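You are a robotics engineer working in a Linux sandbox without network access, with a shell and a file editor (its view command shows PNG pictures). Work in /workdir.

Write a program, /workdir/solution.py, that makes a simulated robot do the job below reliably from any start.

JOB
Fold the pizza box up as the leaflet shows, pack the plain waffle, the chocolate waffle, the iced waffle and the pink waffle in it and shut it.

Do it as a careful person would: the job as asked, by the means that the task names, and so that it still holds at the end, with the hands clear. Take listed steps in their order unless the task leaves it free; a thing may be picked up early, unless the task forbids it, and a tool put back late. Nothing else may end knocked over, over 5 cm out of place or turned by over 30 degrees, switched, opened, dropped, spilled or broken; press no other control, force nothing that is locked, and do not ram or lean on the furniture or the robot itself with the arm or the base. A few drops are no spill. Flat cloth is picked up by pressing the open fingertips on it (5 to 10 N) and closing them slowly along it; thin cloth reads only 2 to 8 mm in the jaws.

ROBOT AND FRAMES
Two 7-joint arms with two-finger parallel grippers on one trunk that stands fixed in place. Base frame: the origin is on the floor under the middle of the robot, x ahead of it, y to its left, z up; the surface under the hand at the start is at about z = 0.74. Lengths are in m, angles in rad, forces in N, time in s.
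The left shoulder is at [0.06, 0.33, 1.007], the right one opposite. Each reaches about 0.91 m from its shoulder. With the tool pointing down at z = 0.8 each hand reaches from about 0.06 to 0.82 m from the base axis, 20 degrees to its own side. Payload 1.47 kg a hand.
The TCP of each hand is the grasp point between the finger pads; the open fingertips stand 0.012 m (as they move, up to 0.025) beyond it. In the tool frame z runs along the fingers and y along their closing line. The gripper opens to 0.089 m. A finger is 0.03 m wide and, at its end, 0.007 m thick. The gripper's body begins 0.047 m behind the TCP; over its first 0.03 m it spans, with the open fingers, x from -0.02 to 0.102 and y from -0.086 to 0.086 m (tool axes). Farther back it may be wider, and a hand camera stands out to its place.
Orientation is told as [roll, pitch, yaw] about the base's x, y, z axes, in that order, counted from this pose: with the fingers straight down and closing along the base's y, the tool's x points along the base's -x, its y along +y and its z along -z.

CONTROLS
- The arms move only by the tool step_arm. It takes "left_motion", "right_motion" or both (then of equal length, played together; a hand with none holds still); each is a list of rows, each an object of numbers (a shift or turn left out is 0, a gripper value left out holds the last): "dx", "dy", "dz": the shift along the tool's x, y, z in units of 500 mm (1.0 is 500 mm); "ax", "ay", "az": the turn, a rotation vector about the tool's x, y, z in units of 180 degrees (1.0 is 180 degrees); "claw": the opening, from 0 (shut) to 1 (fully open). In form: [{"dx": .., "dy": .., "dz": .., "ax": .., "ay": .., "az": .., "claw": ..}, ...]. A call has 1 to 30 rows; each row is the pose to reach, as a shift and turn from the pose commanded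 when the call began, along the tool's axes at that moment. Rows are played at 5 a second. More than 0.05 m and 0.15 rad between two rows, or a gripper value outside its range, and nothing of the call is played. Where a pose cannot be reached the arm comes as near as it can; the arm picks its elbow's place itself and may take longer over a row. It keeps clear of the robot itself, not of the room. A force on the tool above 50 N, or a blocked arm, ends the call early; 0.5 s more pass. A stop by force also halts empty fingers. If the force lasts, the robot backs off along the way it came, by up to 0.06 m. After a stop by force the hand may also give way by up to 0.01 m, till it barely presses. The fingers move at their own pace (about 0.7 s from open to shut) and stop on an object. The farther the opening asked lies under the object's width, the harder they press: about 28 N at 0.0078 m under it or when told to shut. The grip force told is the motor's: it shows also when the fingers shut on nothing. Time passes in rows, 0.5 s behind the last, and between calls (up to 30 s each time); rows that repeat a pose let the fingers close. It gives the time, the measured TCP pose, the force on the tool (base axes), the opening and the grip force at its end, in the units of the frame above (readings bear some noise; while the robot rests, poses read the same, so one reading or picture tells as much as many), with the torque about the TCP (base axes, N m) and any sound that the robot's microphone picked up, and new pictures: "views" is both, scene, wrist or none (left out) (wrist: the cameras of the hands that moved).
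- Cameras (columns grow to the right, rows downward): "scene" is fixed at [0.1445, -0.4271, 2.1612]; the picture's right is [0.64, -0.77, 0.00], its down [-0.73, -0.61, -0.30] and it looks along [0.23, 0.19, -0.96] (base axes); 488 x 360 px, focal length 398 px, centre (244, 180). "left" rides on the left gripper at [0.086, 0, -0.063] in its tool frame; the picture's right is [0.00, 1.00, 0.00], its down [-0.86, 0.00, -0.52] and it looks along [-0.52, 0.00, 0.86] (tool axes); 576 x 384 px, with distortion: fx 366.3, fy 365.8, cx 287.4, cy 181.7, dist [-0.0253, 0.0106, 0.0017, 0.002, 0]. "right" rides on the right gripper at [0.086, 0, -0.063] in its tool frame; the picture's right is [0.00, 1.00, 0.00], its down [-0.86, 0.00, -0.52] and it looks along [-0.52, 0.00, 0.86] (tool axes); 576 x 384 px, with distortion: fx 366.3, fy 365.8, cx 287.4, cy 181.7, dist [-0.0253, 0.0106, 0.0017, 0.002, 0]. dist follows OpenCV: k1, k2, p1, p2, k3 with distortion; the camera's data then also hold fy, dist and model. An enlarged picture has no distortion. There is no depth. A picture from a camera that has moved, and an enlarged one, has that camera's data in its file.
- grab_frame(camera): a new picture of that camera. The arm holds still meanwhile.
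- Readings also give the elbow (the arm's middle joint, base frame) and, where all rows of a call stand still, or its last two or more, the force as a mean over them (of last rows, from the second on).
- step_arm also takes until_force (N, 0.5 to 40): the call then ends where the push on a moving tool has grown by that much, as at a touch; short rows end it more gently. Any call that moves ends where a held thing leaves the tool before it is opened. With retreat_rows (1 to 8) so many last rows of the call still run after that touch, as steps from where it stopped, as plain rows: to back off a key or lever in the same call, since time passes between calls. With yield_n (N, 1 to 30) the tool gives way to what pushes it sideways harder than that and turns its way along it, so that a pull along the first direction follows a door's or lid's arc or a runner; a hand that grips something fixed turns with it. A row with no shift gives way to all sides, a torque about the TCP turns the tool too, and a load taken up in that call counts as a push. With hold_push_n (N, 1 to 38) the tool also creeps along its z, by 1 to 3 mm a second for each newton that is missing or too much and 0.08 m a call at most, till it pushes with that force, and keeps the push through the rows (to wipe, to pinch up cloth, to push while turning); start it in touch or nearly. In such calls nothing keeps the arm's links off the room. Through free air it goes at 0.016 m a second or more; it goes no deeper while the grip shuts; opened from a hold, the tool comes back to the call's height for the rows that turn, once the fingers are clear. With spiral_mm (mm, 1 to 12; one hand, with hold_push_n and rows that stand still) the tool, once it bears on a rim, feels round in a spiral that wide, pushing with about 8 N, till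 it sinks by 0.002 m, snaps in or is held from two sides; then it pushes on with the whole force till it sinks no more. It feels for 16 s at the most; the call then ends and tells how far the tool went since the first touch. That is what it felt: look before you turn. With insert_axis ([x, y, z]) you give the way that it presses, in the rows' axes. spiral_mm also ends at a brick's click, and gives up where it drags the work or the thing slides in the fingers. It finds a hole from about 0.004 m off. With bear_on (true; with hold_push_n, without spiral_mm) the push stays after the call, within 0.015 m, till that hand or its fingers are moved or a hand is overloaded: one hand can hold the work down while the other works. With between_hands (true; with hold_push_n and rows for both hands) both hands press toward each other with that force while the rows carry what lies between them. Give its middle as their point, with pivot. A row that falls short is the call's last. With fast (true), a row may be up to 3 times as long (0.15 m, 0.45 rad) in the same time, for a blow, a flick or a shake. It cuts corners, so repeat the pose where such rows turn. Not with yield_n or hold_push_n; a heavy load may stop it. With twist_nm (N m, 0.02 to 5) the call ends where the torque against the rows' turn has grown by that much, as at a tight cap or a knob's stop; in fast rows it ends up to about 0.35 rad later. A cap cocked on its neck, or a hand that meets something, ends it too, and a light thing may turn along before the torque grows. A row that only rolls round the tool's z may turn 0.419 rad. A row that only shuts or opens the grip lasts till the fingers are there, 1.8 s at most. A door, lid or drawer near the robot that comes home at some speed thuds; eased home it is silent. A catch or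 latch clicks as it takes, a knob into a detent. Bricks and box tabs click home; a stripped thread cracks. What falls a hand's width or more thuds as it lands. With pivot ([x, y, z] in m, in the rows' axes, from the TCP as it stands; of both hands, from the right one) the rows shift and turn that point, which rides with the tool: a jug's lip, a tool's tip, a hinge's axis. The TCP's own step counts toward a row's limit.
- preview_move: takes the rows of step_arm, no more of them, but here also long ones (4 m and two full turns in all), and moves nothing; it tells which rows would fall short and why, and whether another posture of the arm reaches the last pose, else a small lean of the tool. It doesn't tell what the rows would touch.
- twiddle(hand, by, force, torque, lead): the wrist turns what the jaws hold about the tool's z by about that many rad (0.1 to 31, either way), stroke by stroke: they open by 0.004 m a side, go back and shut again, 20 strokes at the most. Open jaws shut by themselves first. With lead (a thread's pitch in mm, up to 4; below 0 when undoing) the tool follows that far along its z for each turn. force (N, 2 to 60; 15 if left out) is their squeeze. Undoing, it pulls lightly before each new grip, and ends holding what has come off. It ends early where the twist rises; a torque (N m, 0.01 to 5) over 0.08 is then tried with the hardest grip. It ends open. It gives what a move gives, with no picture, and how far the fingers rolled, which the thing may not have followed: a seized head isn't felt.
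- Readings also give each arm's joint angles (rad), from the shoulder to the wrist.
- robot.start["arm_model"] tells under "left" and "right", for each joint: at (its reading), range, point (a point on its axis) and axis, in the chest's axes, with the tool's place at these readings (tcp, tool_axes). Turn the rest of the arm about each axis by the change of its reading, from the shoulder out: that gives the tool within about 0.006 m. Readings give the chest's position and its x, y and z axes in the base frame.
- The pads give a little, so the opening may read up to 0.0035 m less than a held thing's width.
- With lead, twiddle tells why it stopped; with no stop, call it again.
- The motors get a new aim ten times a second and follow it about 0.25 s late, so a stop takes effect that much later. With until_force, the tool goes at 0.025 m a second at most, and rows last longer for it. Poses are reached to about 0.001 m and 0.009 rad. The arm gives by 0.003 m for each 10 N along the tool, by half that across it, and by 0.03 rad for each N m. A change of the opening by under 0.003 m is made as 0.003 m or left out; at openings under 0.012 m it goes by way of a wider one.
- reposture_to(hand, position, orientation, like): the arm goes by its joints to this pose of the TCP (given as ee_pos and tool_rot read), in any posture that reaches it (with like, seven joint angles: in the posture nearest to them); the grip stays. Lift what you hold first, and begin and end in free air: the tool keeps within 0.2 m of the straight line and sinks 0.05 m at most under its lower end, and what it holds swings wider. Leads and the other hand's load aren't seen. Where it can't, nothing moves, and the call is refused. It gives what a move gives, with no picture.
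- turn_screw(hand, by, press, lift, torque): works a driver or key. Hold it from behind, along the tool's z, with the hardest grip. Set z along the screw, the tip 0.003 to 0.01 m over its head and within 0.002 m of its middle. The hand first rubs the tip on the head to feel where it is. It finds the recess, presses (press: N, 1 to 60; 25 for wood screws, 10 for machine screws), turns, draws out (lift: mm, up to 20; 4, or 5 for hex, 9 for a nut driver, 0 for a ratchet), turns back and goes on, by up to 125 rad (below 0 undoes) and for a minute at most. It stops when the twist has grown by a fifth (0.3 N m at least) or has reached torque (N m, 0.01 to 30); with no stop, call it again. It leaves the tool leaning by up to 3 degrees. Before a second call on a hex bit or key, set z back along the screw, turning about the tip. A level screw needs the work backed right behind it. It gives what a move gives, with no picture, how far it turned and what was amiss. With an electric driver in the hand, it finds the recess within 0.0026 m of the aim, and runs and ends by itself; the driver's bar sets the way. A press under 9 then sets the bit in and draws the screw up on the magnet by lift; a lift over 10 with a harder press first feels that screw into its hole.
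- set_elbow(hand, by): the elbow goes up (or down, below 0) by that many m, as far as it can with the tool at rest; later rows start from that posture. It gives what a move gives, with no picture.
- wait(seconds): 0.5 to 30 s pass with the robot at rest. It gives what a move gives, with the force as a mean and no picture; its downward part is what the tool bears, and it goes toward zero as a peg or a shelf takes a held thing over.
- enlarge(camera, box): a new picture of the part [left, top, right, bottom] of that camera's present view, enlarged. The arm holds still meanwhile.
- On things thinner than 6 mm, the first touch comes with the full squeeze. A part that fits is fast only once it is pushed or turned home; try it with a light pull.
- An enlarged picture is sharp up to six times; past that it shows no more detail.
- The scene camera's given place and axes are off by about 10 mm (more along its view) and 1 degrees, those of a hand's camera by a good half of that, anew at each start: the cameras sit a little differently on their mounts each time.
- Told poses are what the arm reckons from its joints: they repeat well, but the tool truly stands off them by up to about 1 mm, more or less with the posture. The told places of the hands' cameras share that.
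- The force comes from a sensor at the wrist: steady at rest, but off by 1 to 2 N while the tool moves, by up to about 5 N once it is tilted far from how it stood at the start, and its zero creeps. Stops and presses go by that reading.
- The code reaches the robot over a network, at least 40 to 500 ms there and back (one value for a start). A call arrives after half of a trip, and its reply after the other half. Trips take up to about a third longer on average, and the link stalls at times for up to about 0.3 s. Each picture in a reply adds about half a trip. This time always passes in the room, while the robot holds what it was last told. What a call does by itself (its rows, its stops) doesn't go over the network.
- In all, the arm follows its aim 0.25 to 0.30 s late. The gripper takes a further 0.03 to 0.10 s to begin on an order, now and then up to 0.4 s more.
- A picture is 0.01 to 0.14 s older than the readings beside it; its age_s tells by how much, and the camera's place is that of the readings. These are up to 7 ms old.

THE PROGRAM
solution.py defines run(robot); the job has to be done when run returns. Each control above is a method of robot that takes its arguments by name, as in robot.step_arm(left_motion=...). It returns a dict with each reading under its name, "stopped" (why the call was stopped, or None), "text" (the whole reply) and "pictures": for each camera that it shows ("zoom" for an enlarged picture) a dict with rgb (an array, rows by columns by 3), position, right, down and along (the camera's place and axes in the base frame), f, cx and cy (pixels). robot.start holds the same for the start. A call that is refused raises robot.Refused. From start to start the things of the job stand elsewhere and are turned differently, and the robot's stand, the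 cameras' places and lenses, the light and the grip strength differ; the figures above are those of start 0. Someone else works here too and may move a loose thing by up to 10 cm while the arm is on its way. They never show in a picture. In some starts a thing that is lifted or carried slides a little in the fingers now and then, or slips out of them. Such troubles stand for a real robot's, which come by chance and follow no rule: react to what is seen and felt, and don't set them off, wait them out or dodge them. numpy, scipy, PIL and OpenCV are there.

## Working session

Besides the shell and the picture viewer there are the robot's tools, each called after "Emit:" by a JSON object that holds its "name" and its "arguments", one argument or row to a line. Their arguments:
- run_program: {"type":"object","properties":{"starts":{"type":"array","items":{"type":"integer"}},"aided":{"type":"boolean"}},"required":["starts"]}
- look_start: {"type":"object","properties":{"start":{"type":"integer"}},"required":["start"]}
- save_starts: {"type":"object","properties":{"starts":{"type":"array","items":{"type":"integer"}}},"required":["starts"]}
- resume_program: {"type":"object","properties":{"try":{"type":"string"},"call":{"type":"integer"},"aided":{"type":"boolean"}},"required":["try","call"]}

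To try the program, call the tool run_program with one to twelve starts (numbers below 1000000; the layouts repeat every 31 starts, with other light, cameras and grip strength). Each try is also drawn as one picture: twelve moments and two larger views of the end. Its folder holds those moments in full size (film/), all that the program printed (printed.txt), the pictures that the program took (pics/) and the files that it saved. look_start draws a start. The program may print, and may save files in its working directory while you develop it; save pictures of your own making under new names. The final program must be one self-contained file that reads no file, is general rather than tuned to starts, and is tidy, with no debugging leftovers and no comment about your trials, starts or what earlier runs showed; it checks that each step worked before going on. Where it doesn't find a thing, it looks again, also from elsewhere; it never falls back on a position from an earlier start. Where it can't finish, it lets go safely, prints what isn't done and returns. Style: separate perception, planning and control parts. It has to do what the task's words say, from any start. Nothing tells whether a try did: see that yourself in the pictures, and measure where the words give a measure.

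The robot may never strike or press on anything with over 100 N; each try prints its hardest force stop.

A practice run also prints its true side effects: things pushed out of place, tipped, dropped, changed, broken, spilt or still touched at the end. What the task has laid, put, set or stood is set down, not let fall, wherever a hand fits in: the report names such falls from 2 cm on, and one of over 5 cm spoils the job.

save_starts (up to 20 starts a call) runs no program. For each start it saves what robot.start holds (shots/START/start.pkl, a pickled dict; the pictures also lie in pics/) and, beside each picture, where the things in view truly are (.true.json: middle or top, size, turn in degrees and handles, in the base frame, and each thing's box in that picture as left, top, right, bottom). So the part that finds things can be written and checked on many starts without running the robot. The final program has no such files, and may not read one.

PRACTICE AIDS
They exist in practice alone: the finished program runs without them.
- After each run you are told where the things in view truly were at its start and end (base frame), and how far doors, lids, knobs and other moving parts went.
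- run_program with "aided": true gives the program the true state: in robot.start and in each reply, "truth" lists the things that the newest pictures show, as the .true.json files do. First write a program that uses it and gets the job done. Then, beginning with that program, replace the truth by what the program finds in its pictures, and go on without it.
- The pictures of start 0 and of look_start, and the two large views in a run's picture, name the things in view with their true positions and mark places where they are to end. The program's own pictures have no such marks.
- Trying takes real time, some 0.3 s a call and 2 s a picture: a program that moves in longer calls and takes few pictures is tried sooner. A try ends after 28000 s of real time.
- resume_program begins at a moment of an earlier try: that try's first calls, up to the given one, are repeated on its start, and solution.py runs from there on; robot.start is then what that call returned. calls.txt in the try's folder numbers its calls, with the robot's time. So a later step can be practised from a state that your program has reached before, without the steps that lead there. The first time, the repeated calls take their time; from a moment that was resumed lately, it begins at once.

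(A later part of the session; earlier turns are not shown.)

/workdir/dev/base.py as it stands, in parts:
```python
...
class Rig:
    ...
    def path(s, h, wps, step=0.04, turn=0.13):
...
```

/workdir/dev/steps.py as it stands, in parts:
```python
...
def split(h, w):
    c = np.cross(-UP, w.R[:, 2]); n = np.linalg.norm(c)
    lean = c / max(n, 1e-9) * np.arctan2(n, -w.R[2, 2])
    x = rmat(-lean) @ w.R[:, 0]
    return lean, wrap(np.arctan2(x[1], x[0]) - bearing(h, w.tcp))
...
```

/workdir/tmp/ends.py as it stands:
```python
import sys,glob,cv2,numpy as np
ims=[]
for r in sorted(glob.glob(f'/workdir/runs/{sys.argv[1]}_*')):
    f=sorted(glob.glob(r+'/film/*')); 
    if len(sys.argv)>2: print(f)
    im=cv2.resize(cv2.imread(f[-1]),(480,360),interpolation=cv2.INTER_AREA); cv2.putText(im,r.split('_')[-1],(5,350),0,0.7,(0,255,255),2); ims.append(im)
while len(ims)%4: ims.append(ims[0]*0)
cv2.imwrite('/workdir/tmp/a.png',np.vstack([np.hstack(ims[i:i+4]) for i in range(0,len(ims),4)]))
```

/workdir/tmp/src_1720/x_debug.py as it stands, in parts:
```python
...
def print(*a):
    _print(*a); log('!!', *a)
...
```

Emit:
{"name": "run_program", "arguments": {
  "starts": [1240,1241,1242,1244,1245,1247,1249,1250,1251,1252,1253,1255],
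  "aided": false
}}

```text
start 1240: the program ran to its end; ended at 984 s after 396 calls; force stops 0; side effects: none; picture: runs/111_start1240/film.png
truly, at the start (base frame, m): pizza box middle [0.458, -0.267, 0.741], turned 155.0 degrees; plain waffle middle [0.629, 0.235, 0.757], turned 160.0 degrees; pizza box inside top [0.458, -0.268, 0.743], turned 155.0 degrees; chocolate waffle middle [0.71, 0.2, 0.757], turned 155.0 degrees; iced waffle middle [0.58, 0.12, 0.757], turned 153.0 degrees; pink waffle middle [0.661, 0.085, 0.757], turned 159.0 degrees; pizza box right side middle [0.344, -0.214, 0.741], turned to 0.0 degrees (shut 90.0, open 0.0); waffle board middle [0.645, 0.16, 0.744], turned 157.0 degrees; pizza box right front ear middle [0.4, -0.094, 0.741], turned to -0.0 degrees (shut 90.0, open 0.0); pizza box front wall middle [0.513, -0.148, 0.741], turned to -0.0 degrees (shut 90.0, open 0.0); pizza box wall top middle [0.525, -0.123, 0.741], turned to 0.0 degrees (shut 90.0, open 0.0); pizza box inner wall middle [0.536, -0.099, 0.741], turned to 0.0 degrees (shut 90.0, open 0.0); pizza box right back ear middle [0.29, -0.332, 0.741], turned to 0.0 degrees (shut 90.0, open 0.0); pizza box back wall middle [0.403, -0.385, 0.741], turned to -0.0 degrees (shut 90.0, open 0.0); pizza box left side middle [0.572, -0.32, 0.741], turned to 0.0 degrees (shut 90.0, open 0.0); pizza box left front ear middle [0.628, -0.2, 0.741], turned to -0.0 degrees (shut 90.0, open 0.0)
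truly, at the end (base frame, m): pizza box inside top [0.403, -0.075, 0.743], turned -172.0 degrees; pizza box back wall middle [0.416, -0.18, 0.766], turned to 87.4 degrees (shut 90.0, open 0.0); pizza box left back ear middle [0.49, -0.166, 0.766], turned to 89.4 degrees (shut 90.0, open 0.0)
truly, parts that move: pizza box right side turns from 90 (shut) to 0 (open) degrees: 0 at the start, 0 to 161.6 on the way, 90.2 at the end; pizza box right front ear turns from 90 (shut) to 0 (open) degrees: -0 at the start, -78.9 to 165.2 on the way, 89.6 at the end; pizza box front wall turns from 90 (shut) to 0 (open) degrees: -0 at the start, -0.1 to 90.9 on the way, 89.4 at the end; pizza box wall top turns from 90 (shut) to 0 (open) degrees: 0 at the start, 0 to 96.9 on the way, 90.6 at the end; pizza box inner wall turns from 90 (shut) to 0 (open) degrees: 0 at the start, 0 to 107.9 on the way, 88.6 at the end; pizza box right back ear turns from 90 (shut) to 0 (open) degrees: 0 at the start, -78.9 to 169.5 on the way, 89.4 at the end; pizza box back wall turns from 90 (shut) to 0 (open) degrees: -0 at the start, -0.1 to 90.5 on the way, 87.4 at the end; pizza box left side turns from 90 (shut) to 0 (open) degrees: 0 at the start, 0 to 161.4 on the way, 89.9 at the end
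done: the box is folded, packed and shut

start 1241: the program ran to its end; ended at 963 s after 432 calls; force stops 1, the hardest at 50 N; side effects: none; picture: runs/111_start1241/film.png
truly, at the start (base frame, m): pizza box middle [0.472, -0.236, 0.741], turned -166.0 degrees; plain waffle middle [0.605, 0.126, 0.757], turned 36.0 degrees; pizza box inside top [0.472, -0.237, 0.743], turned -166.0 degrees; chocolate waffle middle [0.531, 0.078, 0.757], turned 31.0 degrees; iced waffle middle [0.537, 0.23, 0.757], turned 29.0 degrees; pink waffle middle [0.463, 0.182, 0.757], turned 35.0 degrees; pizza box front wall middle [0.441, -0.108, 0.741], turned to -0.0 degrees (shut 90.0, open 0.0); pizza box right side middle [0.35, -0.265, 0.741], turned to 0.0 degrees (shut 90.0, open 0.0); pizza box wall top middle [0.434, -0.082, 0.741], turned to 0.0 degrees (shut 90.0, open 0.0); pizza box inner wall middle [0.428, -0.056, 0.741], turned to 0.0 degrees (shut 90.0, open 0.0); waffle board middle [0.534, 0.154, 0.744], turned 33.0 degrees; pizza box left side middle [0.594, -0.206, 0.741], turned to 0.0 degrees (shut 90.0, open 0.0); pizza box left front ear middle [0.562, -0.077, 0.741], turned to -0.0 degrees (shut 90.0, open 0.0); pizza box back wall middle [0.503, -0.363, 0.741], turned to -0.0 degrees (shut 90.0, open 0.0); pizza box right back ear middle [0.381, -0.392, 0.741], turned to 0.0 degrees (shut 90.0, open 0.0); pizza box left back ear middle [0.624, -0.332, 0.741], turned to 0.0 degrees (shut 90.0, open 0.0)
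truly, at the end (base frame, m): pizza box middle [0.385, -0.119, 0.741], turned -173.0 degrees; pizza box inside top [0.386, -0.121, 0.743], turned -173.0 degrees; pizza box back wall middle [0.398, -0.226, 0.766], turned to 87.4 degrees (shut 90.0, open 0.0); pizza box leaflet middle [0.783, -0.3, 0.873], turned -79.0 degrees; pizza box lid middle [0.386, -0.126, 0.789], turned to 92.7 degrees (shut 90.0, open 0.0)
truly, parts that move: pizza box front wall turns from 90 (shut) to 0 (open) degrees: -0 at the start, -0 to 90.8 on the way, 89.4 at the end; pizza box right side turns from 90 (shut) to 0 (open) degrees: 0 at the start, 0 to 161.3 on the way, 89.8 at the end; pizza box wall top turns from 90 (shut) to 0 (open) degrees: 0 at the start, 0 to 96.8 on the way, 91.2 at the end; pizza box inner wall turns from 90 (shut) to 0 (open) degrees: 0 at the start, 0 to 107.5 on the way, 87.9 at the end; pizza box left side turns from 90 (shut) to 0 (open) degrees: 0 at the start, 0 to 161.3 on the way, 90.2 at the end; pizza box left front ear turns from 90 (shut) to 0 (open) degrees: -0 at the start, -78.9 to 165 on the way, 89.6 at the end; pizza box back wall turns from 90 (shut) to 0 (open) degrees: -0 at the start, -0.2 to 90.5 on the way, 87.4 at the end; pizza box right back ear turns from 90 (shut) to 0 (open) degrees: 0 at the start, -78.9 to 170.3 on the way, 89.4 at the end
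trying again: a move was stopped in row 7 (right hand): the force on the tool passed its limit at 50 N (the readings are from after the stop); the commanded pose is now the measured one
done: the box is folded, packed and shut

start 1242: the program ran to its end; ended at 815 s after 386 calls; force stops 0; side effects: none; picture: runs/111_start1242/film.png
truly, at the start (base frame, m): pizza box middle [0.555, -0.076, 0.741], turned 176.0 degrees; plain waffle middle [0.663, 0.303, 0.757], turned 93.0 degrees; pizza box inside top [0.555, -0.077, 0.743], turned 176.0 degrees; chocolate waffle middle [0.663, 0.215, 0.757], turned 88.0 degrees; iced waffle middle [0.538, 0.303, 0.757], turned 86.0 degrees; pink waffle middle [0.538, 0.215, 0.757], turned 92.0 degrees; pizza box right side middle [0.43, -0.068, 0.741], turned to 0.0 degrees (shut 90.0, open 0.0); pizza box right back ear middle [0.422, -0.198, 0.741], turned to 0.0 degrees (shut 90.0, open 0.0); pizza box back wall middle [0.547, -0.206, 0.741], turned to -0.0 degrees (shut 90.0, open 0.0); pizza box right front ear middle [0.438, 0.064, 0.741], turned to -0.0 degrees (shut 90.0, open 0.0); pizza box front wall middle [0.564, 0.055, 0.741], turned to -0.0 degrees (shut 90.0, open 0.0); pizza box wall top middle [0.565, 0.082, 0.741], turned to 0.0 degrees (shut 90.0, open 0.0); waffle board middle [0.6, 0.259, 0.744], turned 90.0 degrees; pizza box left side middle [0.681, -0.083, 0.741], turned to 0.0 degrees (shut 90.0, open 0.0); pizza box inner wall middle [0.567, 0.109, 0.741], turned to 0.0 degrees (shut 90.0, open 0.0); pizza box right lid wing middle [0.423, -0.327, 0.741], turned to 0.0 degrees (shut 90.0, open 0.0)
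truly, at the end (base frame, m): pizza box inside top [0.469, -0.098, 0.743], turned -180.0 degrees; pizza box back wall middle [0.469, -0.204, 0.766], turned to 87.4 degrees (shut 90.0, open 0.0); pizza box left back ear middle [0.544, -0.199, 0.766], turned to 89.4 degrees (shut 90.0, open 0.0); waffle board middle [0.6, 0.259, 0.744], turned 90.0 degrees
truly, parts that move: pizza box right side turns from 90 (shut) to 0 (open) degrees: 0 at the start, 0 to 161.1 on the way, 90.2 at the end; pizza box right back ear turns from 90 (shut) to 0 (open) degrees: 0 at the start, -78.4 to 170 on the way, 89.4 at the end; pizza box back wall turns from 90 (shut) to 0 (open) degrees: -0 at the start, -0.1 to 90.5 on the way, 87.4 at the end; pizza box right front ear turns from 90 (shut) to 0 (open) degrees: -0 at the start, -78.4 to 164 on the way, 89.6 at the end; pizza box front wall turns from 90 (shut) to 0 (open) degrees: -0 at the start, -0 to 91.2 on the way, 89.4 at the end; pizza box wall top turns from 90 (shut) to 0 (open) degrees: 0 at the start, 0 to 96.4 on the way, 90.5 at the end; pizza box left side turns from 90 (shut) to 0 (open) degrees: 0 at the start, 0 to 161.3 on the way, 89.8 at the end; pizza box inner wall turns from 90 (shut) to 0 (open) degrees: 0 at the start, 0 to 107.8 on the way, 88.6 at the end
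done: the box is folded, packed and shut

start 1244: the program ran to its end; ended at 892 s after 399 calls; force stops 0; side effects: none; picture: runs/111_start1244/film.png
truly, at the start (base frame, m): pizza box middle [0.553, -0.24, 0.741], turned 165.0 degrees; plain waffle middle [0.534, 0.178, 0.757], turned -120.0 degrees; pizza box inside top [0.553, -0.242, 0.743], turned 165.0 degrees; chocolate waffle middle [0.582, 0.252, 0.757], turned -125.0 degrees; iced waffle middle [0.639, 0.11, 0.757], turned -127.0 degrees; pink waffle middle [0.687, 0.184, 0.757], turned -121.0 degrees; pizza box right side middle [0.432, -0.209, 0.741], turned to 0.0 degrees (shut 90.0, open 0.0); pizza box right front ear middle [0.465, -0.08, 0.741], turned to -0.0 degrees (shut 90.0, open 0.0); pizza box right back ear middle [0.399, -0.335, 0.741], turned to 0.0 degrees (shut 90.0, open 0.0); pizza box front wall middle [0.586, -0.114, 0.741], turned to -0.0 degrees (shut 90.0, open 0.0); pizza box wall top middle [0.593, -0.087, 0.741], turned to 0.0 degrees (shut 90.0, open 0.0); pizza box inner wall middle [0.6, -0.061, 0.741], turned to 0.0 degrees (shut 90.0, open 0.0); waffle board middle [0.61, 0.181, 0.744], turned -123.0 degrees; pizza box back wall middle [0.52, -0.367, 0.741], turned to -0.0 degrees (shut 90.0, open 0.0); pizza box left side middle [0.675, -0.272, 0.741], turned to 0.0 degrees (shut 90.0, open 0.0); pizza box left front ear middle [0.708, -0.144, 0.741], turned to -0.0 degrees (shut 90.0, open 0.0)
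truly, at the end (base frame, m): pizza box middle [0.419, -0.015, 0.741], turned -173.0 degrees; pizza box inside top [0.419, -0.016, 0.743], turned -173.0 degrees
truly, parts that move: pizza box right side turns from 90 (shut) to 0 (open) degrees: 0 at the start, 0 to 161.2 on the way, 90.4 at the end; pizza box right front ear turns from 90 (shut) to 0 (open) degrees: -0 at the start, -78.9 to 165.1 on the way, 89.6 at the end; pizza box right back ear turns from 90 (shut) to 0 (open) degrees: 0 at the start, -78.8 to 170.6 on the way, 89.4 at the end; pizza box front wall turns from 90 (shut) to 0 (open) degrees: -0 at the start, -0 to 90.6 on the way, 89.4 at the end; pizza box wall top turns from 90 (shut) to 0 (open) degrees: 0 at the start, 0 to 96.2 on the way, 90.5 at the end; pizza box inner wall turns from 90 (shut) to 0 (open) degrees: 0 at the start, 0 to 108.6 on the way, 88.7 at the end; pizza box back wall turns from 90 (shut) to 0 (open) degrees: -0 at the start, -0 to 90.5 on the way, 87.4 at the end; pizza box left side turns from 90 (shut) to 0 (open) degrees: 0 at the start, 0 to 161.4 on the way, 89.8 at the end
done: the box is folded, packed and shut

start 1245: the program ran to its end; ended at 985 s after 460 calls; force stops 0; side effects: none; picture: runs/111_start1245/film.png
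truly, at the start (base frame, m): pizza box middle [0.61, -0.138, 0.741], turned 175.0 degrees; plain waffle middle [0.86, 0.246, 0.757], turned 26.0 degrees; pizza box inside top [0.609, -0.14, 0.743], turned 175.0 degrees; chocolate waffle middle [0.779, 0.211, 0.757], turned 21.0 degrees; iced waffle middle [0.81, 0.361, 0.757], turned 19.0 degrees; pink waffle middle [0.73, 0.326, 0.757], turned 25.0 degrees; pizza box right side middle [0.484, -0.127, 0.741], turned to 0.0 degrees (shut 90.0, open 0.0); pizza box right back ear middle [0.473, -0.257, 0.741], turned to 0.0 degrees (shut 90.0, open 0.0); pizza box right front ear middle [0.496, 0.005, 0.741], turned to -0.0 degrees (shut 90.0, open 0.0); pizza box back wall middle [0.598, -0.268, 0.741], turned to -0.0 degrees (shut 90.0, open 0.0); pizza box front wall middle [0.621, -0.008, 0.741], turned to -0.0 degrees (shut 90.0, open 0.0); pizza box wall top middle [0.624, 0.019, 0.741], turned to 0.0 degrees (shut 90.0, open 0.0); pizza box right lid wing middle [0.471, -0.386, 0.741], turned to 0.0 degrees (shut 90.0, open 0.0); pizza box inner wall middle [0.626, 0.046, 0.741], turned to 0.0 degrees (shut 90.0, open 0.0); pizza box lid middle [0.587, -0.393, 0.741], turned to 0.0 degrees (shut 90.0, open 0.0); pizza box left side middle [0.735, -0.149, 0.741], turned to 0.0 degrees (shut 90.0, open 0.0)
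truly, at the end (base frame, m): pizza box middle [0.568, -0.037, 0.741], turned -180.0 degrees; pizza box inside top [0.568, -0.039, 0.743], turned -180.0 degrees
truly, parts that move: pizza box right side turns from 90 (shut) to 0 (open) degrees: 0 at the start, -0.1 to 161.3 on the way, 89.7 at the end; pizza box right back ear turns from 90 (shut) to 0 (open) degrees: 0 at the start, -78.9 to 168.9 on the way, 89.4 at the end; pizza box right front ear turns from 90 (shut) to 0 (open) degrees: -0 at the start, -78.9 to 163.4 on the way, 89.6 at the end; pizza box back wall turns from 90 (shut) to 0 (open) degrees: -0 at the start, -0 to 90.5 on the way, 87.5 at the end; pizza box front wall turns from 90 (shut) to 0 (open) degrees: -0 at the start, -0 to 91.1 on the way, 89.4 at the end; pizza box wall top turns from 90 (shut) to 0 (open) degrees: 0 at the start, 0 to 96.7 on the way, 90.9 at the end; pizza box right lid wing turns from 90 (shut) to 0 (open) degrees: 0 at the start, 0 to 172 on the way, 95.9 at the end; pizza box inner wall turns from 90 (shut) to 0 (open) degrees: 0 at the start, 0 to 108.2 on the way, 88.2 at the end
trying again: a finger met something beside the plain waffle
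done: the box is folded, packed and shut

start 1247: the program ran to its end; ended at 886 s after 419 calls; force stops 0; side effects: none; picture: runs/111_start1247/film.png
truly, at the start (base frame, m): pizza box middle [0.562, -0.055, 0.741], turned 168.0 degrees; plain waffle middle [0.658, 0.388, 0.757], turned 79.0 degrees; pizza box inside top [0.561, -0.057, 0.743], turned 168.0 degrees; chocolate waffle middle [0.638, 0.303, 0.757], turned 74.0 degrees; iced waffle middle [0.537, 0.418, 0.757], turned 72.0 degrees; pink waffle middle [0.516, 0.332, 0.757], turned 78.0 degrees; pizza box right side middle [0.439, -0.028, 0.741], turned to 0.0 degrees (shut 90.0, open 0.0); pizza box right back ear middle [0.411, -0.156, 0.741], turned to 0.0 degrees (shut 90.0, open 0.0); waffle board middle [0.587, 0.36, 0.744], turned 76.0 degrees; pizza box right front ear middle [0.468, 0.101, 0.741], turned to -0.0 degrees (shut 90.0, open 0.0); pizza box back wall middle [0.534, -0.183, 0.741], turned to -0.0 degrees (shut 90.0, open 0.0); pizza box right lid wing middle [0.393, -0.284, 0.741], turned to 0.0 degrees (shut 90.0, open 0.0); pizza box front wall middle [0.59, 0.072, 0.741], turned to -0.0 degrees (shut 90.0, open 0.0); pizza box wall top middle [0.596, 0.099, 0.741], turned to 0.0 degrees (shut 90.0, open 0.0); pizza box lid middle [0.507, -0.306, 0.741], turned to 0.0 degrees (shut 90.0, open 0.0); pizza box inner wall middle [0.602, 0.125, 0.741], turned to 0.0 degrees (shut 90.0, open 0.0)
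truly, at the end (base frame, m): pizza box middle [0.468, -0.017, 0.741], turned -180.0 degrees; pizza box inside top [0.468, -0.019, 0.743], turned -180.0 degrees; waffle board middle [0.587, 0.36, 0.744], turned 76.0 degrees
truly, parts that move: pizza box right side turns from 90 (shut) to 0 (open) degrees: 0 at the start, 0 to 161.1 on the way, 89.8 at the end; pizza box right back ear turns from 90 (shut) to 0 (open) degrees: 0 at the start, -78.6 to 170.5 on the way, 89.4 at the end; pizza box right front ear turns from 90 (shut) to 0 (open) degrees: -0 at the start, -78.6 to 166.4 on the way, 89.6 at the end; pizza box back wall turns from 90 (shut) to 0 (open) degrees: -0 at the start, -0 to 90.5 on the way, 87.4 at the end; pizza box right lid wing turns from 90 (shut) to 0 (open) degrees: 0 at the start, 0 to 172 on the way, 95.5 at the end; pizza box front wall turns from 90 (shut) to 0 (open) degrees: -0 at the start, -0 to 90.9 on the way, 89.4 at the end; pizza box wall top turns from 90 (shut) to 0 (open) degrees: 0 at the start, 0 to 96.4 on the way, 90.4 at the end; pizza box lid turns from 90 (shut) to 0 (open) degrees: 0 at the start, -2 to 92.8 on the way, 92.8 at the end
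done: the box is folded, packed and shut

start 1249: the program ran to its end; ended at 925 s after 441 calls; force stops 0; side effects: none; picture: runs/111_start1249/film.png
truly, at the start (base frame, m): pizza box middle [0.61, -0.249, 0.741], turned -175.0 degrees; plain waffle middle [0.855, 0.036, 0.757], turned -14.0 degrees; pizza box inside top [0.61, -0.251, 0.743], turned -175.0 degrees; chocolate waffle middle [0.771, 0.062, 0.757], turned -19.0 degrees; iced waffle middle [0.892, 0.156, 0.757], turned -21.0 degrees; pink waffle middle [0.808, 0.182, 0.757], turned -15.0 degrees; pizza box right front ear middle [0.473, -0.128, 0.741], turned to -0.0 degrees (shut 90.0, open 0.0); pizza box right side middle [0.484, -0.26, 0.741], turned to 0.0 degrees (shut 90.0, open 0.0); pizza box front wall middle [0.598, -0.119, 0.741], turned to -0.0 degrees (shut 90.0, open 0.0); pizza box wall top middle [0.596, -0.092, 0.741], turned to 0.0 degrees (shut 90.0, open 0.0); pizza box inner wall middle [0.594, -0.065, 0.741], turned to 0.0 degrees (shut 90.0, open 0.0); pizza box right back ear middle [0.496, -0.39, 0.741], turned to 0.0 degrees (shut 90.0, open 0.0); pizza box back wall middle [0.621, -0.38, 0.741], turned to -0.0 degrees (shut 90.0, open 0.0); pizza box left front ear middle [0.723, -0.107, 0.741], turned to -0.0 degrees (shut 90.0, open 0.0); pizza box left side middle [0.735, -0.239, 0.741], turned to 0.0 degrees (shut 90.0, open 0.0)
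truly, at the end (base frame, m): pizza box middle [0.534, -0.018, 0.741], turned -179.0 degrees; pizza box inside top [0.534, -0.019, 0.743], turned -179.0 degrees
truly, parts that move: pizza box right front ear turns from 90 (shut) to 0 (open) degrees: -0 at the start, -78.9 to 165.7 on the way, 89.6 at the end; pizza box right side turns from 90 (shut) to 0 (open) degrees: 0 at the start, 0 to 161.2 on the way, 90.3 at the end; pizza box front wall turns from 90 (shut) to 0 (open) degrees: -0 at the start, -0 to 91.3 on the way, 89.4 at the end; pizza box wall top turns from 90 (shut) to 0 (open) degrees: 0 at the start, 0 to 96.7 on the way, 91.4 at the end; pizza box inner wall turns from 90 (shut) to 0 (open) degrees: 0 at the start, 0 to 108.2 on the way, 87.7 at the end; pizza box right back ear turns from 90 (shut) to 0 (open) degrees: 0 at the start, -78.9 to 169.1 on the way, 89.4 at the end; pizza box back wall turns from 90 (shut) to 0 (open) degrees: -0 at the start, -0 to 90.5 on the way, 87.4 at the end; pizza box left front ear turns from 90 (shut) to 0 (open) degrees: -0 at the start, -78.9 to 166.1 on the way, 89.6 at the end
done: the box is folded, packed and shut

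start 1250: the program ran to its end; ended at 798 s after 376 calls; force stops 0; side effects: none; picture: runs/111_start1250/film.png
truly, at the start (base frame, m): pizza box middle [0.565, -0.108, 0.741], turned -177.0 degrees; plain waffle middle [0.585, 0.347, 0.757], turned 157.0 degrees; pizza box inside top [0.566, -0.11, 0.743], turned -177.0 degrees; chocolate waffle middle [0.664, 0.308, 0.757], turned 152.0 degrees; iced waffle middle [0.53, 0.235, 0.757], turned 150.0 degrees; pink waffle middle [0.608, 0.196, 0.757], turned 156.0 degrees; pizza box right side middle [0.44, -0.114, 0.741], turned to 0.0 degrees (shut 90.0, open 0.0); pizza box right front ear middle [0.434, 0.018, 0.741], turned to -0.0 degrees (shut 90.0, open 0.0); pizza box right back ear middle [0.446, -0.244, 0.741], turned to 0.0 degrees (shut 90.0, open 0.0); pizza box front wall middle [0.56, 0.022, 0.741], turned to -0.0 degrees (shut 90.0, open 0.0); pizza box wall top middle [0.559, 0.05, 0.741], turned to 0.0 degrees (shut 90.0, open 0.0); pizza box back wall middle [0.571, -0.239, 0.741], turned to -0.0 degrees (shut 90.0, open 0.0); pizza box inner wall middle [0.557, 0.076, 0.741], turned to 0.0 degrees (shut 90.0, open 0.0); pizza box left side middle [0.691, -0.103, 0.741], turned to 0.0 degrees (shut 90.0, open 0.0); pizza box left front ear middle [0.685, 0.029, 0.741], turned to -0.0 degrees (shut 90.0, open 0.0); pizza box right lid wing middle [0.461, -0.373, 0.741], turned to 0.0 degrees (shut 90.0, open 0.0)
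truly, at the end (base frame, m): pizza box middle [0.504, -0.018, 0.741], turned -173.0 degrees; pizza box inside top [0.505, -0.02, 0.743], turned -173.0 degrees; waffle board middle [0.597, 0.272, 0.744], turned 154.0 degrees
truly, parts that move: pizza box right side turns from 90 (shut) to 0 (open) degrees: 0 at the start, 0 to 161.3 on the way, 90.1 at the end; pizza box right front ear turns from 90 (shut) to 0 (open) degrees: -0 at the start, -78.9 to 166 on the way, 89.6 at the end; pizza box right back ear turns from 90 (shut) to 0 (open) degrees: 0 at the start, -78.9 to 171.4 on the way, 89.4 at the end; pizza box front wall turns from 90 (shut) to 0 (open) degrees: -0 at the start, -0 to 90.7 on the way, 89.4 at the end; pizza box wall top turns from 90 (shut) to 0 (open) degrees: 0 at the start, 0 to 96.6 on the way, 90.4 at the end; pizza box back wall turns from 90 (shut) to 0 (open) degrees: -0 at the start, -0 to 90.5 on the way, 87.4 at the end; pizza box inner wall turns from 90 (shut) to 0 (open) degrees: 0 at the start, 0 to 108.2 on the way, 88.7 at the end; pizza box left side turns from 90 (shut) to 0 (open) degrees: 0 at the start, 0 to 161.3 on the way, 89.8 at the end
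done: the box is folded, packed and shut

start 1251: the program ran to its end; ended at 813 s after 374 calls; force stops 0; side effects: none; picture: runs/111_start1251/film.png
truly, at the start (base frame, m): pizza box middle [0.59, -0.181, 0.741], turned -168.0 degrees; plain waffle middle [0.683, 0.238, 0.757], turned 65.0 degrees; pizza box inside top [0.59, -0.183, 0.743], turned -168.0 degrees; chocolate waffle middle [0.642, 0.16, 0.757], turned 60.0 degrees; iced waffle middle [0.573, 0.297, 0.757], turned 58.0 degrees; pink waffle middle [0.531, 0.219, 0.757], turned 64.0 degrees; pizza box right side middle [0.467, -0.208, 0.741], turned to 0.0 degrees (shut 90.0, open 0.0); pizza box right front ear middle [0.439, -0.079, 0.741], turned to -0.0 degrees (shut 90.0, open 0.0); pizza box front wall middle [0.562, -0.053, 0.741], turned to -0.0 degrees (shut 90.0, open 0.0); pizza box right back ear middle [0.495, -0.335, 0.741], turned to 0.0 degrees (shut 90.0, open 0.0); pizza box wall top middle [0.556, -0.027, 0.741], turned to 0.0 degrees (shut 90.0, open 0.0); pizza box inner wall middle [0.55, 0.0, 0.741], turned to 0.0 degrees (shut 90.0, open 0.0); pizza box back wall middle [0.618, -0.309, 0.741], turned to -0.0 degrees (shut 90.0, open 0.0); pizza box left side middle [0.713, -0.154, 0.741], turned to 0.0 degrees (shut 90.0, open 0.0); pizza box left front ear middle [0.684, -0.025, 0.741], turned to -0.0 degrees (shut 90.0, open 0.0); waffle board middle [0.607, 0.228, 0.744], turned 62.0 degrees
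truly, at the end (base frame, m): pizza box middle [0.503, -0.016, 0.741], turned -173.0 degrees; pizza box inside top [0.503, -0.017, 0.743], turned -173.0 degrees; waffle board middle [0.607, 0.228, 0.744], turned 62.0 degrees
truly, parts that move: pizza box right side turns from 90 (shut) to 0 (open) degrees: 0 at the start, 0 to 161.1 on the way, 90.3 at the end; pizza box right front ear turns from 90 (shut) to 0 (open) degrees: -0 at the start, -78.5 to 166.2 on the way, 89.6 at the end; pizza box front wall turns from 90 (shut) to 0 (open) degrees: -0 at the start, -0 to 90.8 on the way, 89.4 at the end; pizza box right back ear turns from 90 (shut) to 0 (open) degrees: 0 at the start, -78.5 to 169.4 on the way, 89.4 at the end; pizza box wall top turns from 90 (shut) to 0 (open) degrees: 0 at the start, 0 to 96.8 on the way, 91.2 at the end; pizza box inner wall turns from 90 (shut) to 0 (open) degrees: 0 at the start, 0 to 107.7 on the way, 87.9 at the end; pizza box back wall turns from 90 (shut) to 0 (open) degrees: -0 at the start, -0 to 90.5 on the way, 87.4 at the end; pizza box left side turns from 90 (shut) to 0 (open) degrees: 0 at the start, 0 to 161.3 on the way, 89.8 at the end
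done: the box is folded, packed and shut

start 1252: the program ran to its end; ended at 816 s after 379 calls; force stops 0; side effects: none; picture: runs/111_start1252/film.png
truly, at the start (base frame, m): pizza box middle [0.578, -0.081, 0.741], turned 167.0 degrees; plain waffle middle [0.463, 0.358, 0.757], turned -158.0 degrees; pizza box inside top [0.577, -0.082, 0.743], turned 167.0 degrees; chocolate waffle middle [0.547, 0.386, 0.757], turned -163.0 degrees; iced waffle middle [0.503, 0.239, 0.757], turned -165.0 degrees; pink waffle middle [0.586, 0.267, 0.757], turned -159.0 degrees; pizza box right side middle [0.456, -0.052, 0.741], turned to 0.0 degrees (shut 90.0, open 0.0); pizza box right back ear middle [0.426, -0.179, 0.741], turned to 0.0 degrees (shut 90.0, open 0.0); waffle board middle [0.525, 0.312, 0.744], turned -161.0 degrees; pizza box right front ear middle [0.486, 0.077, 0.741], turned to -0.0 degrees (shut 90.0, open 0.0); pizza box back wall middle [0.548, -0.208, 0.741], turned to -0.0 degrees (shut 90.0, open 0.0); pizza box right lid wing middle [0.406, -0.307, 0.741], turned to 0.0 degrees (shut 90.0, open 0.0); pizza box front wall middle [0.608, 0.047, 0.741], turned to -0.0 degrees (shut 90.0, open 0.0); pizza box lid middle [0.519, -0.33, 0.741], turned to 0.0 degrees (shut 90.0, open 0.0); pizza box wall top middle [0.614, 0.073, 0.741], turned to 0.0 degrees (shut 90.0, open 0.0); pizza box inner wall middle [0.62, 0.1, 0.741], turned to 0.0 degrees (shut 90.0, open 0.0)
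truly, at the end (base frame, m): pizza box inside top [0.463, 0.001, 0.743], turned -166.0 degrees; waffle board middle [0.525, 0.312, 0.744], turned -161.0 degrees
truly, parts that move: pizza box right side turns from 90 (shut) to 0 (open) degrees: 0 at the start, 0 to 161.2 on the way, 90.1 at the end; pizza box right back ear turns from 90 (shut) to 0 (open) degrees: 0 at the start, -78.7 to 171 on the way, 89.4 at the end; pizza box right front ear turns from 90 (shut) to 0 (open) degrees: -0 at the start, -78.7 to 166.4 on the way, 89.6 at the end; pizza box back wall turns from 90 (shut) to 0 (open) degrees: -0 at the start, -0 to 90.5 on the way, 87.4 at the end; pizza box right lid wing turns from 90 (shut) to 0 (open) degrees: 0 at the start, 0 to 172 on the way, 95 at the end; pizza box front wall turns from 90 (shut) to 0 (open) degrees: -0 at the start, -0 to 90.9 on the way, 89.4 at the end; pizza box lid turns from 90 (shut) to 0 (open) degrees: 0 at the start, -2.2 to 92.8 on the way, 92.8 at the end; pizza box wall top turns from 90 (shut) to 0 (open) degrees: 0 at the start, 0 to 96.4 on the way, 90.9 at the end
done: the box is folded, packed and shut

start 1253: the program ran to its end; ended at 879 s after 409 calls; force stops 0; side effects: none; picture: runs/111_start1253/film.png
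truly, at the start (base frame, m): pizza box middle [0.59, -0.16, 0.741], turned 155.0 degrees; plain waffle middle [0.808, 0.105, 0.757], turned -8.0 degrees; pizza box inside top [0.59, -0.162, 0.743], turned 155.0 degrees; chocolate waffle middle [0.721, 0.121, 0.757], turned -13.0 degrees; iced waffle middle [0.831, 0.228, 0.757], turned -15.0 degrees; pink waffle middle [0.745, 0.244, 0.757], turned -9.0 degrees; pizza box back wall middle [0.534, -0.278, 0.741], turned to -0.0 degrees (shut 90.0, open 0.0); pizza box right back ear middle [0.421, -0.224, 0.741], turned to 0.0 degrees (shut 90.0, open 0.0); pizza box right side middle [0.477, -0.106, 0.741], turned to 0.0 degrees (shut 90.0, open 0.0); pizza box left back ear middle [0.648, -0.332, 0.741], turned to 0.0 degrees (shut 90.0, open 0.0); pizza box lid middle [0.48, -0.392, 0.741], turned to 0.0 degrees (shut 90.0, open 0.0); pizza box left side middle [0.704, -0.214, 0.741], turned to 0.0 degrees (shut 90.0, open 0.0); pizza box right lid wing middle [0.374, -0.345, 0.741], turned to 0.0 degrees (shut 90.0, open 0.0); pizza box right front ear middle [0.534, 0.013, 0.741], turned to 0.0 degrees (shut 90.0, open 0.0); pizza box front wall middle [0.647, -0.042, 0.741], turned to -0.0 degrees (shut 90.0, open 0.0); pizza box left lid wing middle [0.584, -0.445, 0.741], turned to 0.0 degrees (shut 90.0, open 0.0)
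truly, at the end (base frame, m): pizza box inside top [0.504, -0.018, 0.743], turned -173.0 degrees
truly, parts that move: pizza box back wall turns from 90 (shut) to 0 (open) degrees: -0 at the start, -0.1 to 90.5 on the way, 87.4 at the end; pizza box right back ear turns from 90 (shut) to 0 (open) degrees: 0 at the start, -78.8 to 169.1 on the way, 89.4 at the end; pizza box right side turns from 90 (shut) to 0 (open) degrees: 0 at the start, 0 to 161.2 on the way, 89.9 at the end; pizza box left back ear turns from 90 (shut) to 0 (open) degrees: 0 at the start, -78.9 to 171.9 on the way, 89.4 at the end; pizza box lid turns from 90 (shut) to 0 (open) degrees: 0 at the start, -2 to 92.8 on the way, 92.8 at the end; pizza box left side turns from 90 (shut) to 0 (open) degrees: 0 at the start, 0 to 161.3 on the way, 89.9 at the end; pizza box right lid wing turns from 90 (shut) to 0 (open) degrees: 0 at the start, 0 to 172 on the way, 95.4 at the end; pizza box right front ear turns from 90 (shut) to 0 (open) degrees: 0 at the start, -78.8 to 165.4 on the way, 89.6 at the end
done: the box is folded, packed and shut

start 1255: the program ran to its end; ended at 839 s after 392 calls; force stops 0; side effects: none; picture: runs/111_start1255/film.png
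truly, at the start (base frame, m): pizza box middle [0.642, -0.12, 0.741], turned -176.0 degrees; plain waffle middle [0.72, 0.236, 0.757], turned 94.0 degrees; pizza box inside top [0.642, -0.122, 0.743], turned -176.0 degrees; chocolate waffle middle [0.721, 0.148, 0.757], turned 89.0 degrees; iced waffle middle [0.595, 0.234, 0.757], turned 87.0 degrees; pink waffle middle [0.596, 0.146, 0.757], turned 93.0 degrees; pizza box right side middle [0.517, -0.129, 0.741], turned to 0.0 degrees (shut 90.0, open 0.0); pizza box right front ear middle [0.507, 0.003, 0.741], turned to -0.0 degrees (shut 90.0, open 0.0); pizza box front wall middle [0.632, 0.011, 0.741], turned to -0.0 degrees (shut 90.0, open 0.0); pizza box right back ear middle [0.527, -0.259, 0.741], turned to 0.0 degrees (shut 90.0, open 0.0); pizza box wall top middle [0.63, 0.038, 0.741], turned to 0.0 degrees (shut 90.0, open 0.0); pizza box inner wall middle [0.628, 0.065, 0.741], turned to 0.0 degrees (shut 90.0, open 0.0); pizza box back wall middle [0.652, -0.25, 0.741], turned to -0.0 degrees (shut 90.0, open 0.0); pizza box left side middle [0.768, -0.11, 0.741], turned to 0.0 degrees (shut 90.0, open 0.0); pizza box left front ear middle [0.757, 0.022, 0.741], turned to -0.0 degrees (shut 90.0, open 0.0); pizza box right lid wing middle [0.547, -0.388, 0.741], turned to 0.0 degrees (shut 90.0, open 0.0)
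truly, at the end (base frame, m): pizza box middle [0.505, -0.053, 0.741], turned -173.0 degrees; pizza box inside top [0.505, -0.055, 0.743], turned -173.0 degrees; pizza box back wall middle [0.518, -0.16, 0.766], turned to 87.4 degrees (shut 90.0, open 0.0)
truly, parts that move: pizza box right side turns from 90 (shut) to 0 (open) degrees: 0 at the start, 0 to 161.2 on the way, 89.8 at the end; pizza box right front ear turns from 90 (shut) to 0 (open) degrees: -0 at the start, -78.9 to 164.9 on the way, 89.6 at the end; pizza box front wall turns from 90 (shut) to 0 (open) degrees: -0 at the start, -0 to 90.9 on the way, 89.4 at the end; pizza box right back ear turns from 90 (shut) to 0 (open) degrees: 0 at the start, -78.8 to 169.7 on the way, 89.4 at the end; pizza box wall top turns from 90 (shut) to 0 (open) degrees: 0 at the start, 0 to 96.7 on the way, 91 at the end; pizza box inner wall turns from 90 (shut) to 0 (open) degrees: 0 at the start, 0 to 108.4 on the way, 88.2 at the end; pizza box back wall turns from 90 (shut) to 0 (open) degrees: -0 at the start, -0 to 90.5 on the way, 87.4 at the end; pizza box left side turns from 90 (shut) to 0 (open) degrees: 0 at the start, 0 to 161.3 on the way, 89.8 at the end
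done: the box is folded, packed and shut
```

```bash
cd /workdir && ls runs/111_start1240 runs/111_start1240/film && python3 tmp/ends.py 111 && cmp solution.py runs/111_start1240/solution.py && echo same
```

```text
runs/111_start1240:
calls.txt
film
film.png
pics
printed.txt
solution.py

runs/111_start1240/film:
00_0s.png
01_36s.png
02_77s.png
03_118s.png
04_167s.png
05_241s.png
06_302s.png
07_421s.png
08_581s.png
09_724s.png
10_849s.png
11_984s.png
same
```

View /workdir/tmp/a.png

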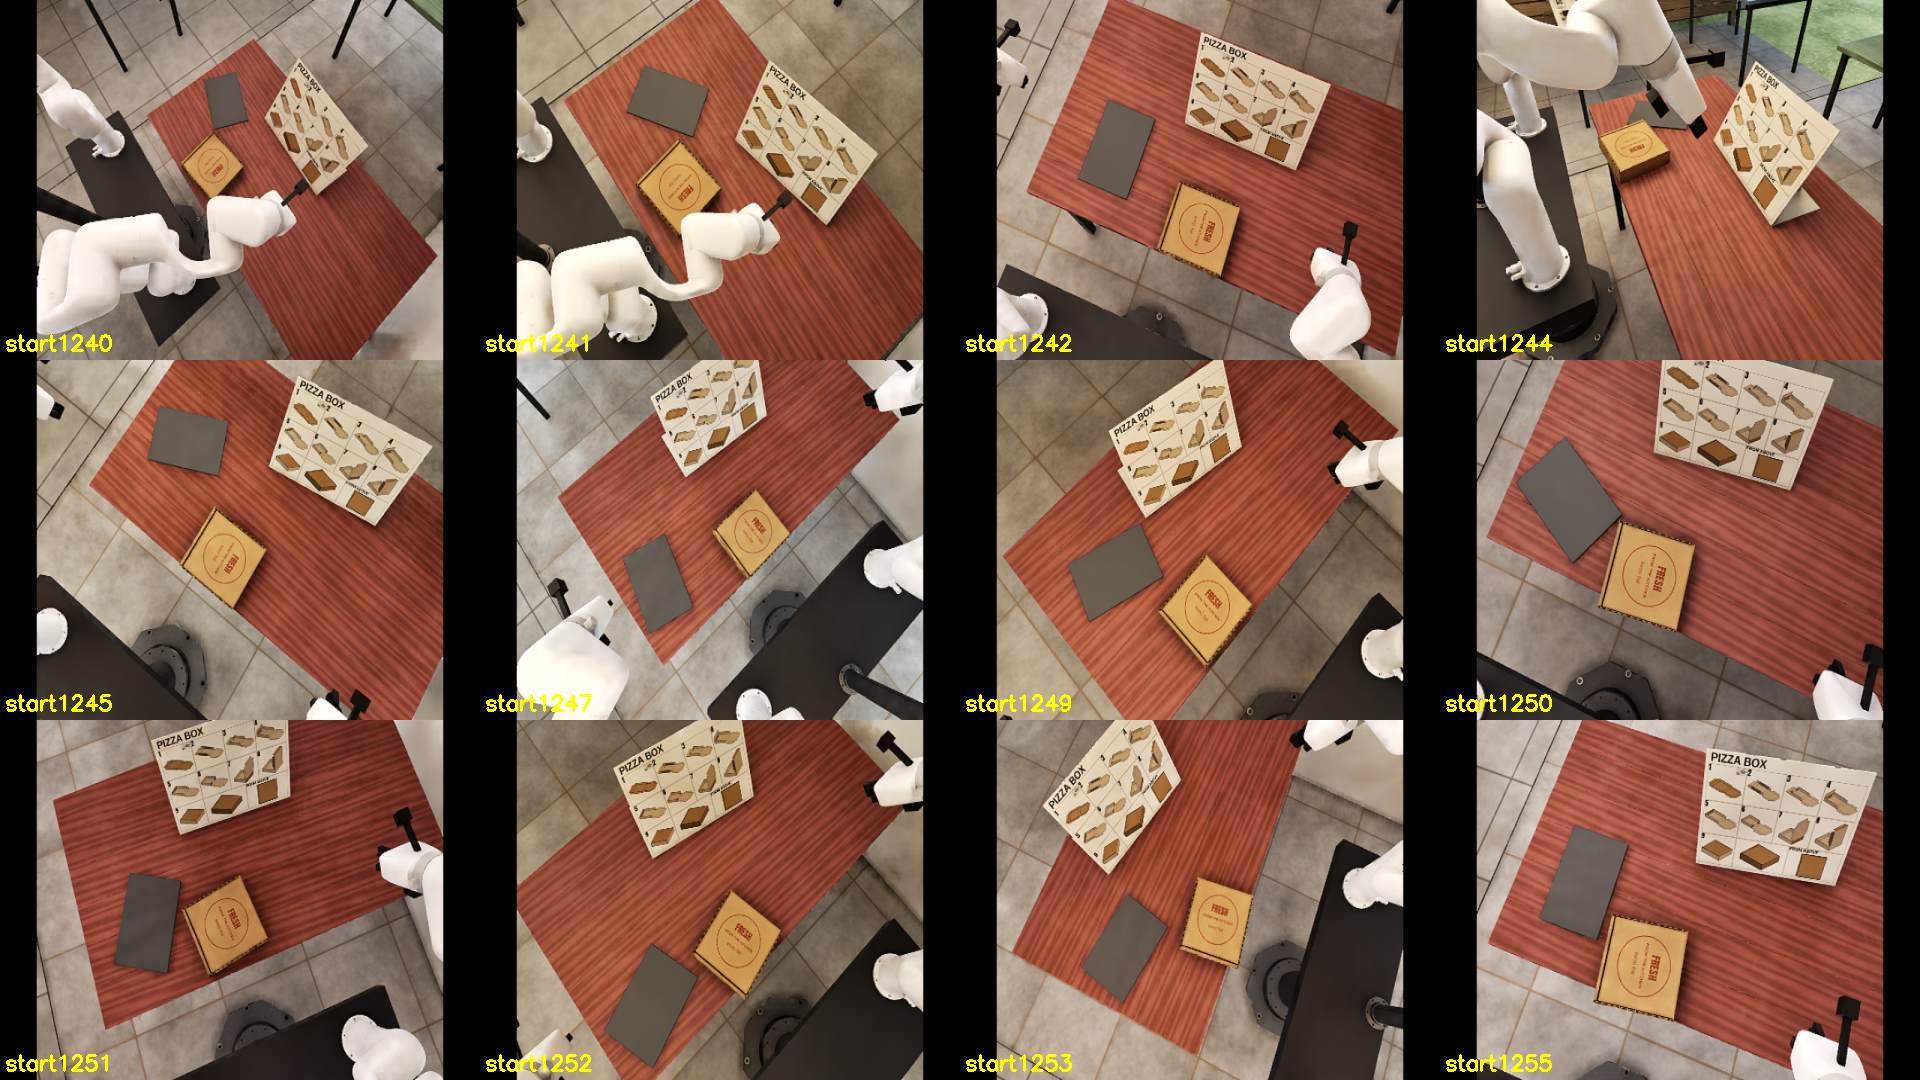

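```bash
cd /workdir && cat > tmp/inside.py <<'E'
import sys,glob,os,cv2,numpy as np
def tile(p,t):
    im=cv2.resize(cv2.imread(p),(480,320),interpolation=cv2.INTER_AREA); cv2.putText(im,t,(5,312),0,0.7,(0,255,255),2); return im
A,B=[],[]
for r in sorted(glob.glob(f'/workdir/runs/{sys.argv[1]}_*')):
    P=sorted(glob.glob(r+'/pics/*.png'),key=lambda p:int(os.path.basename(p).split('_')[0]))
    cams=''.join(os.path.basename(p).split('_')[1][0] for p in P)
    # the looks at the lid are left+right pairs; the recount is the left picture before the first of them
    tail=len(P)
    k=cams.rfind('lllr'); k=k if k>=0 else cams.rfind('llr')-1
    print(r.split('_')[-1],cams[-16:],len(P))
    n=r.split('start')[-1]
    A.append(tile(P[k+1],n)); B.append(tile(P[-2],n))
for name,ims in (('a',A),('b',B)):
    while len(ims)%4: ims.append(ims[0]*0)
    cv2.imwrite(f'/workdir/tmp/{name}.png',np.vstack([np.hstack(ims[i:i+4]) for i in range(0,len(ims),4)]))
E
python3 tmp/inside.py 111
```

```text
start1240 rllrlrllrlllrrlr 85
start1241 rllrlrllrlllrrlr 90
start1242 rllrlrllrlllrrlr 84
start1244 rllrlrllrlllrrlr 85
start1245 rllrlrllrlllrrlr 105
start1247 rllrlrllrlllrrlr 89
start1249 rllrlrllrlllrrlr 103
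start1250 rllrlrllrlllrrlr 83
start1251 rllrlrllrlllrrlr 83
start1252 rllrlrllrlllrrlr 83
start1253 rllrlrllrlllrrlr 93
start1255 llrlrllrllrlrrlr 84
```

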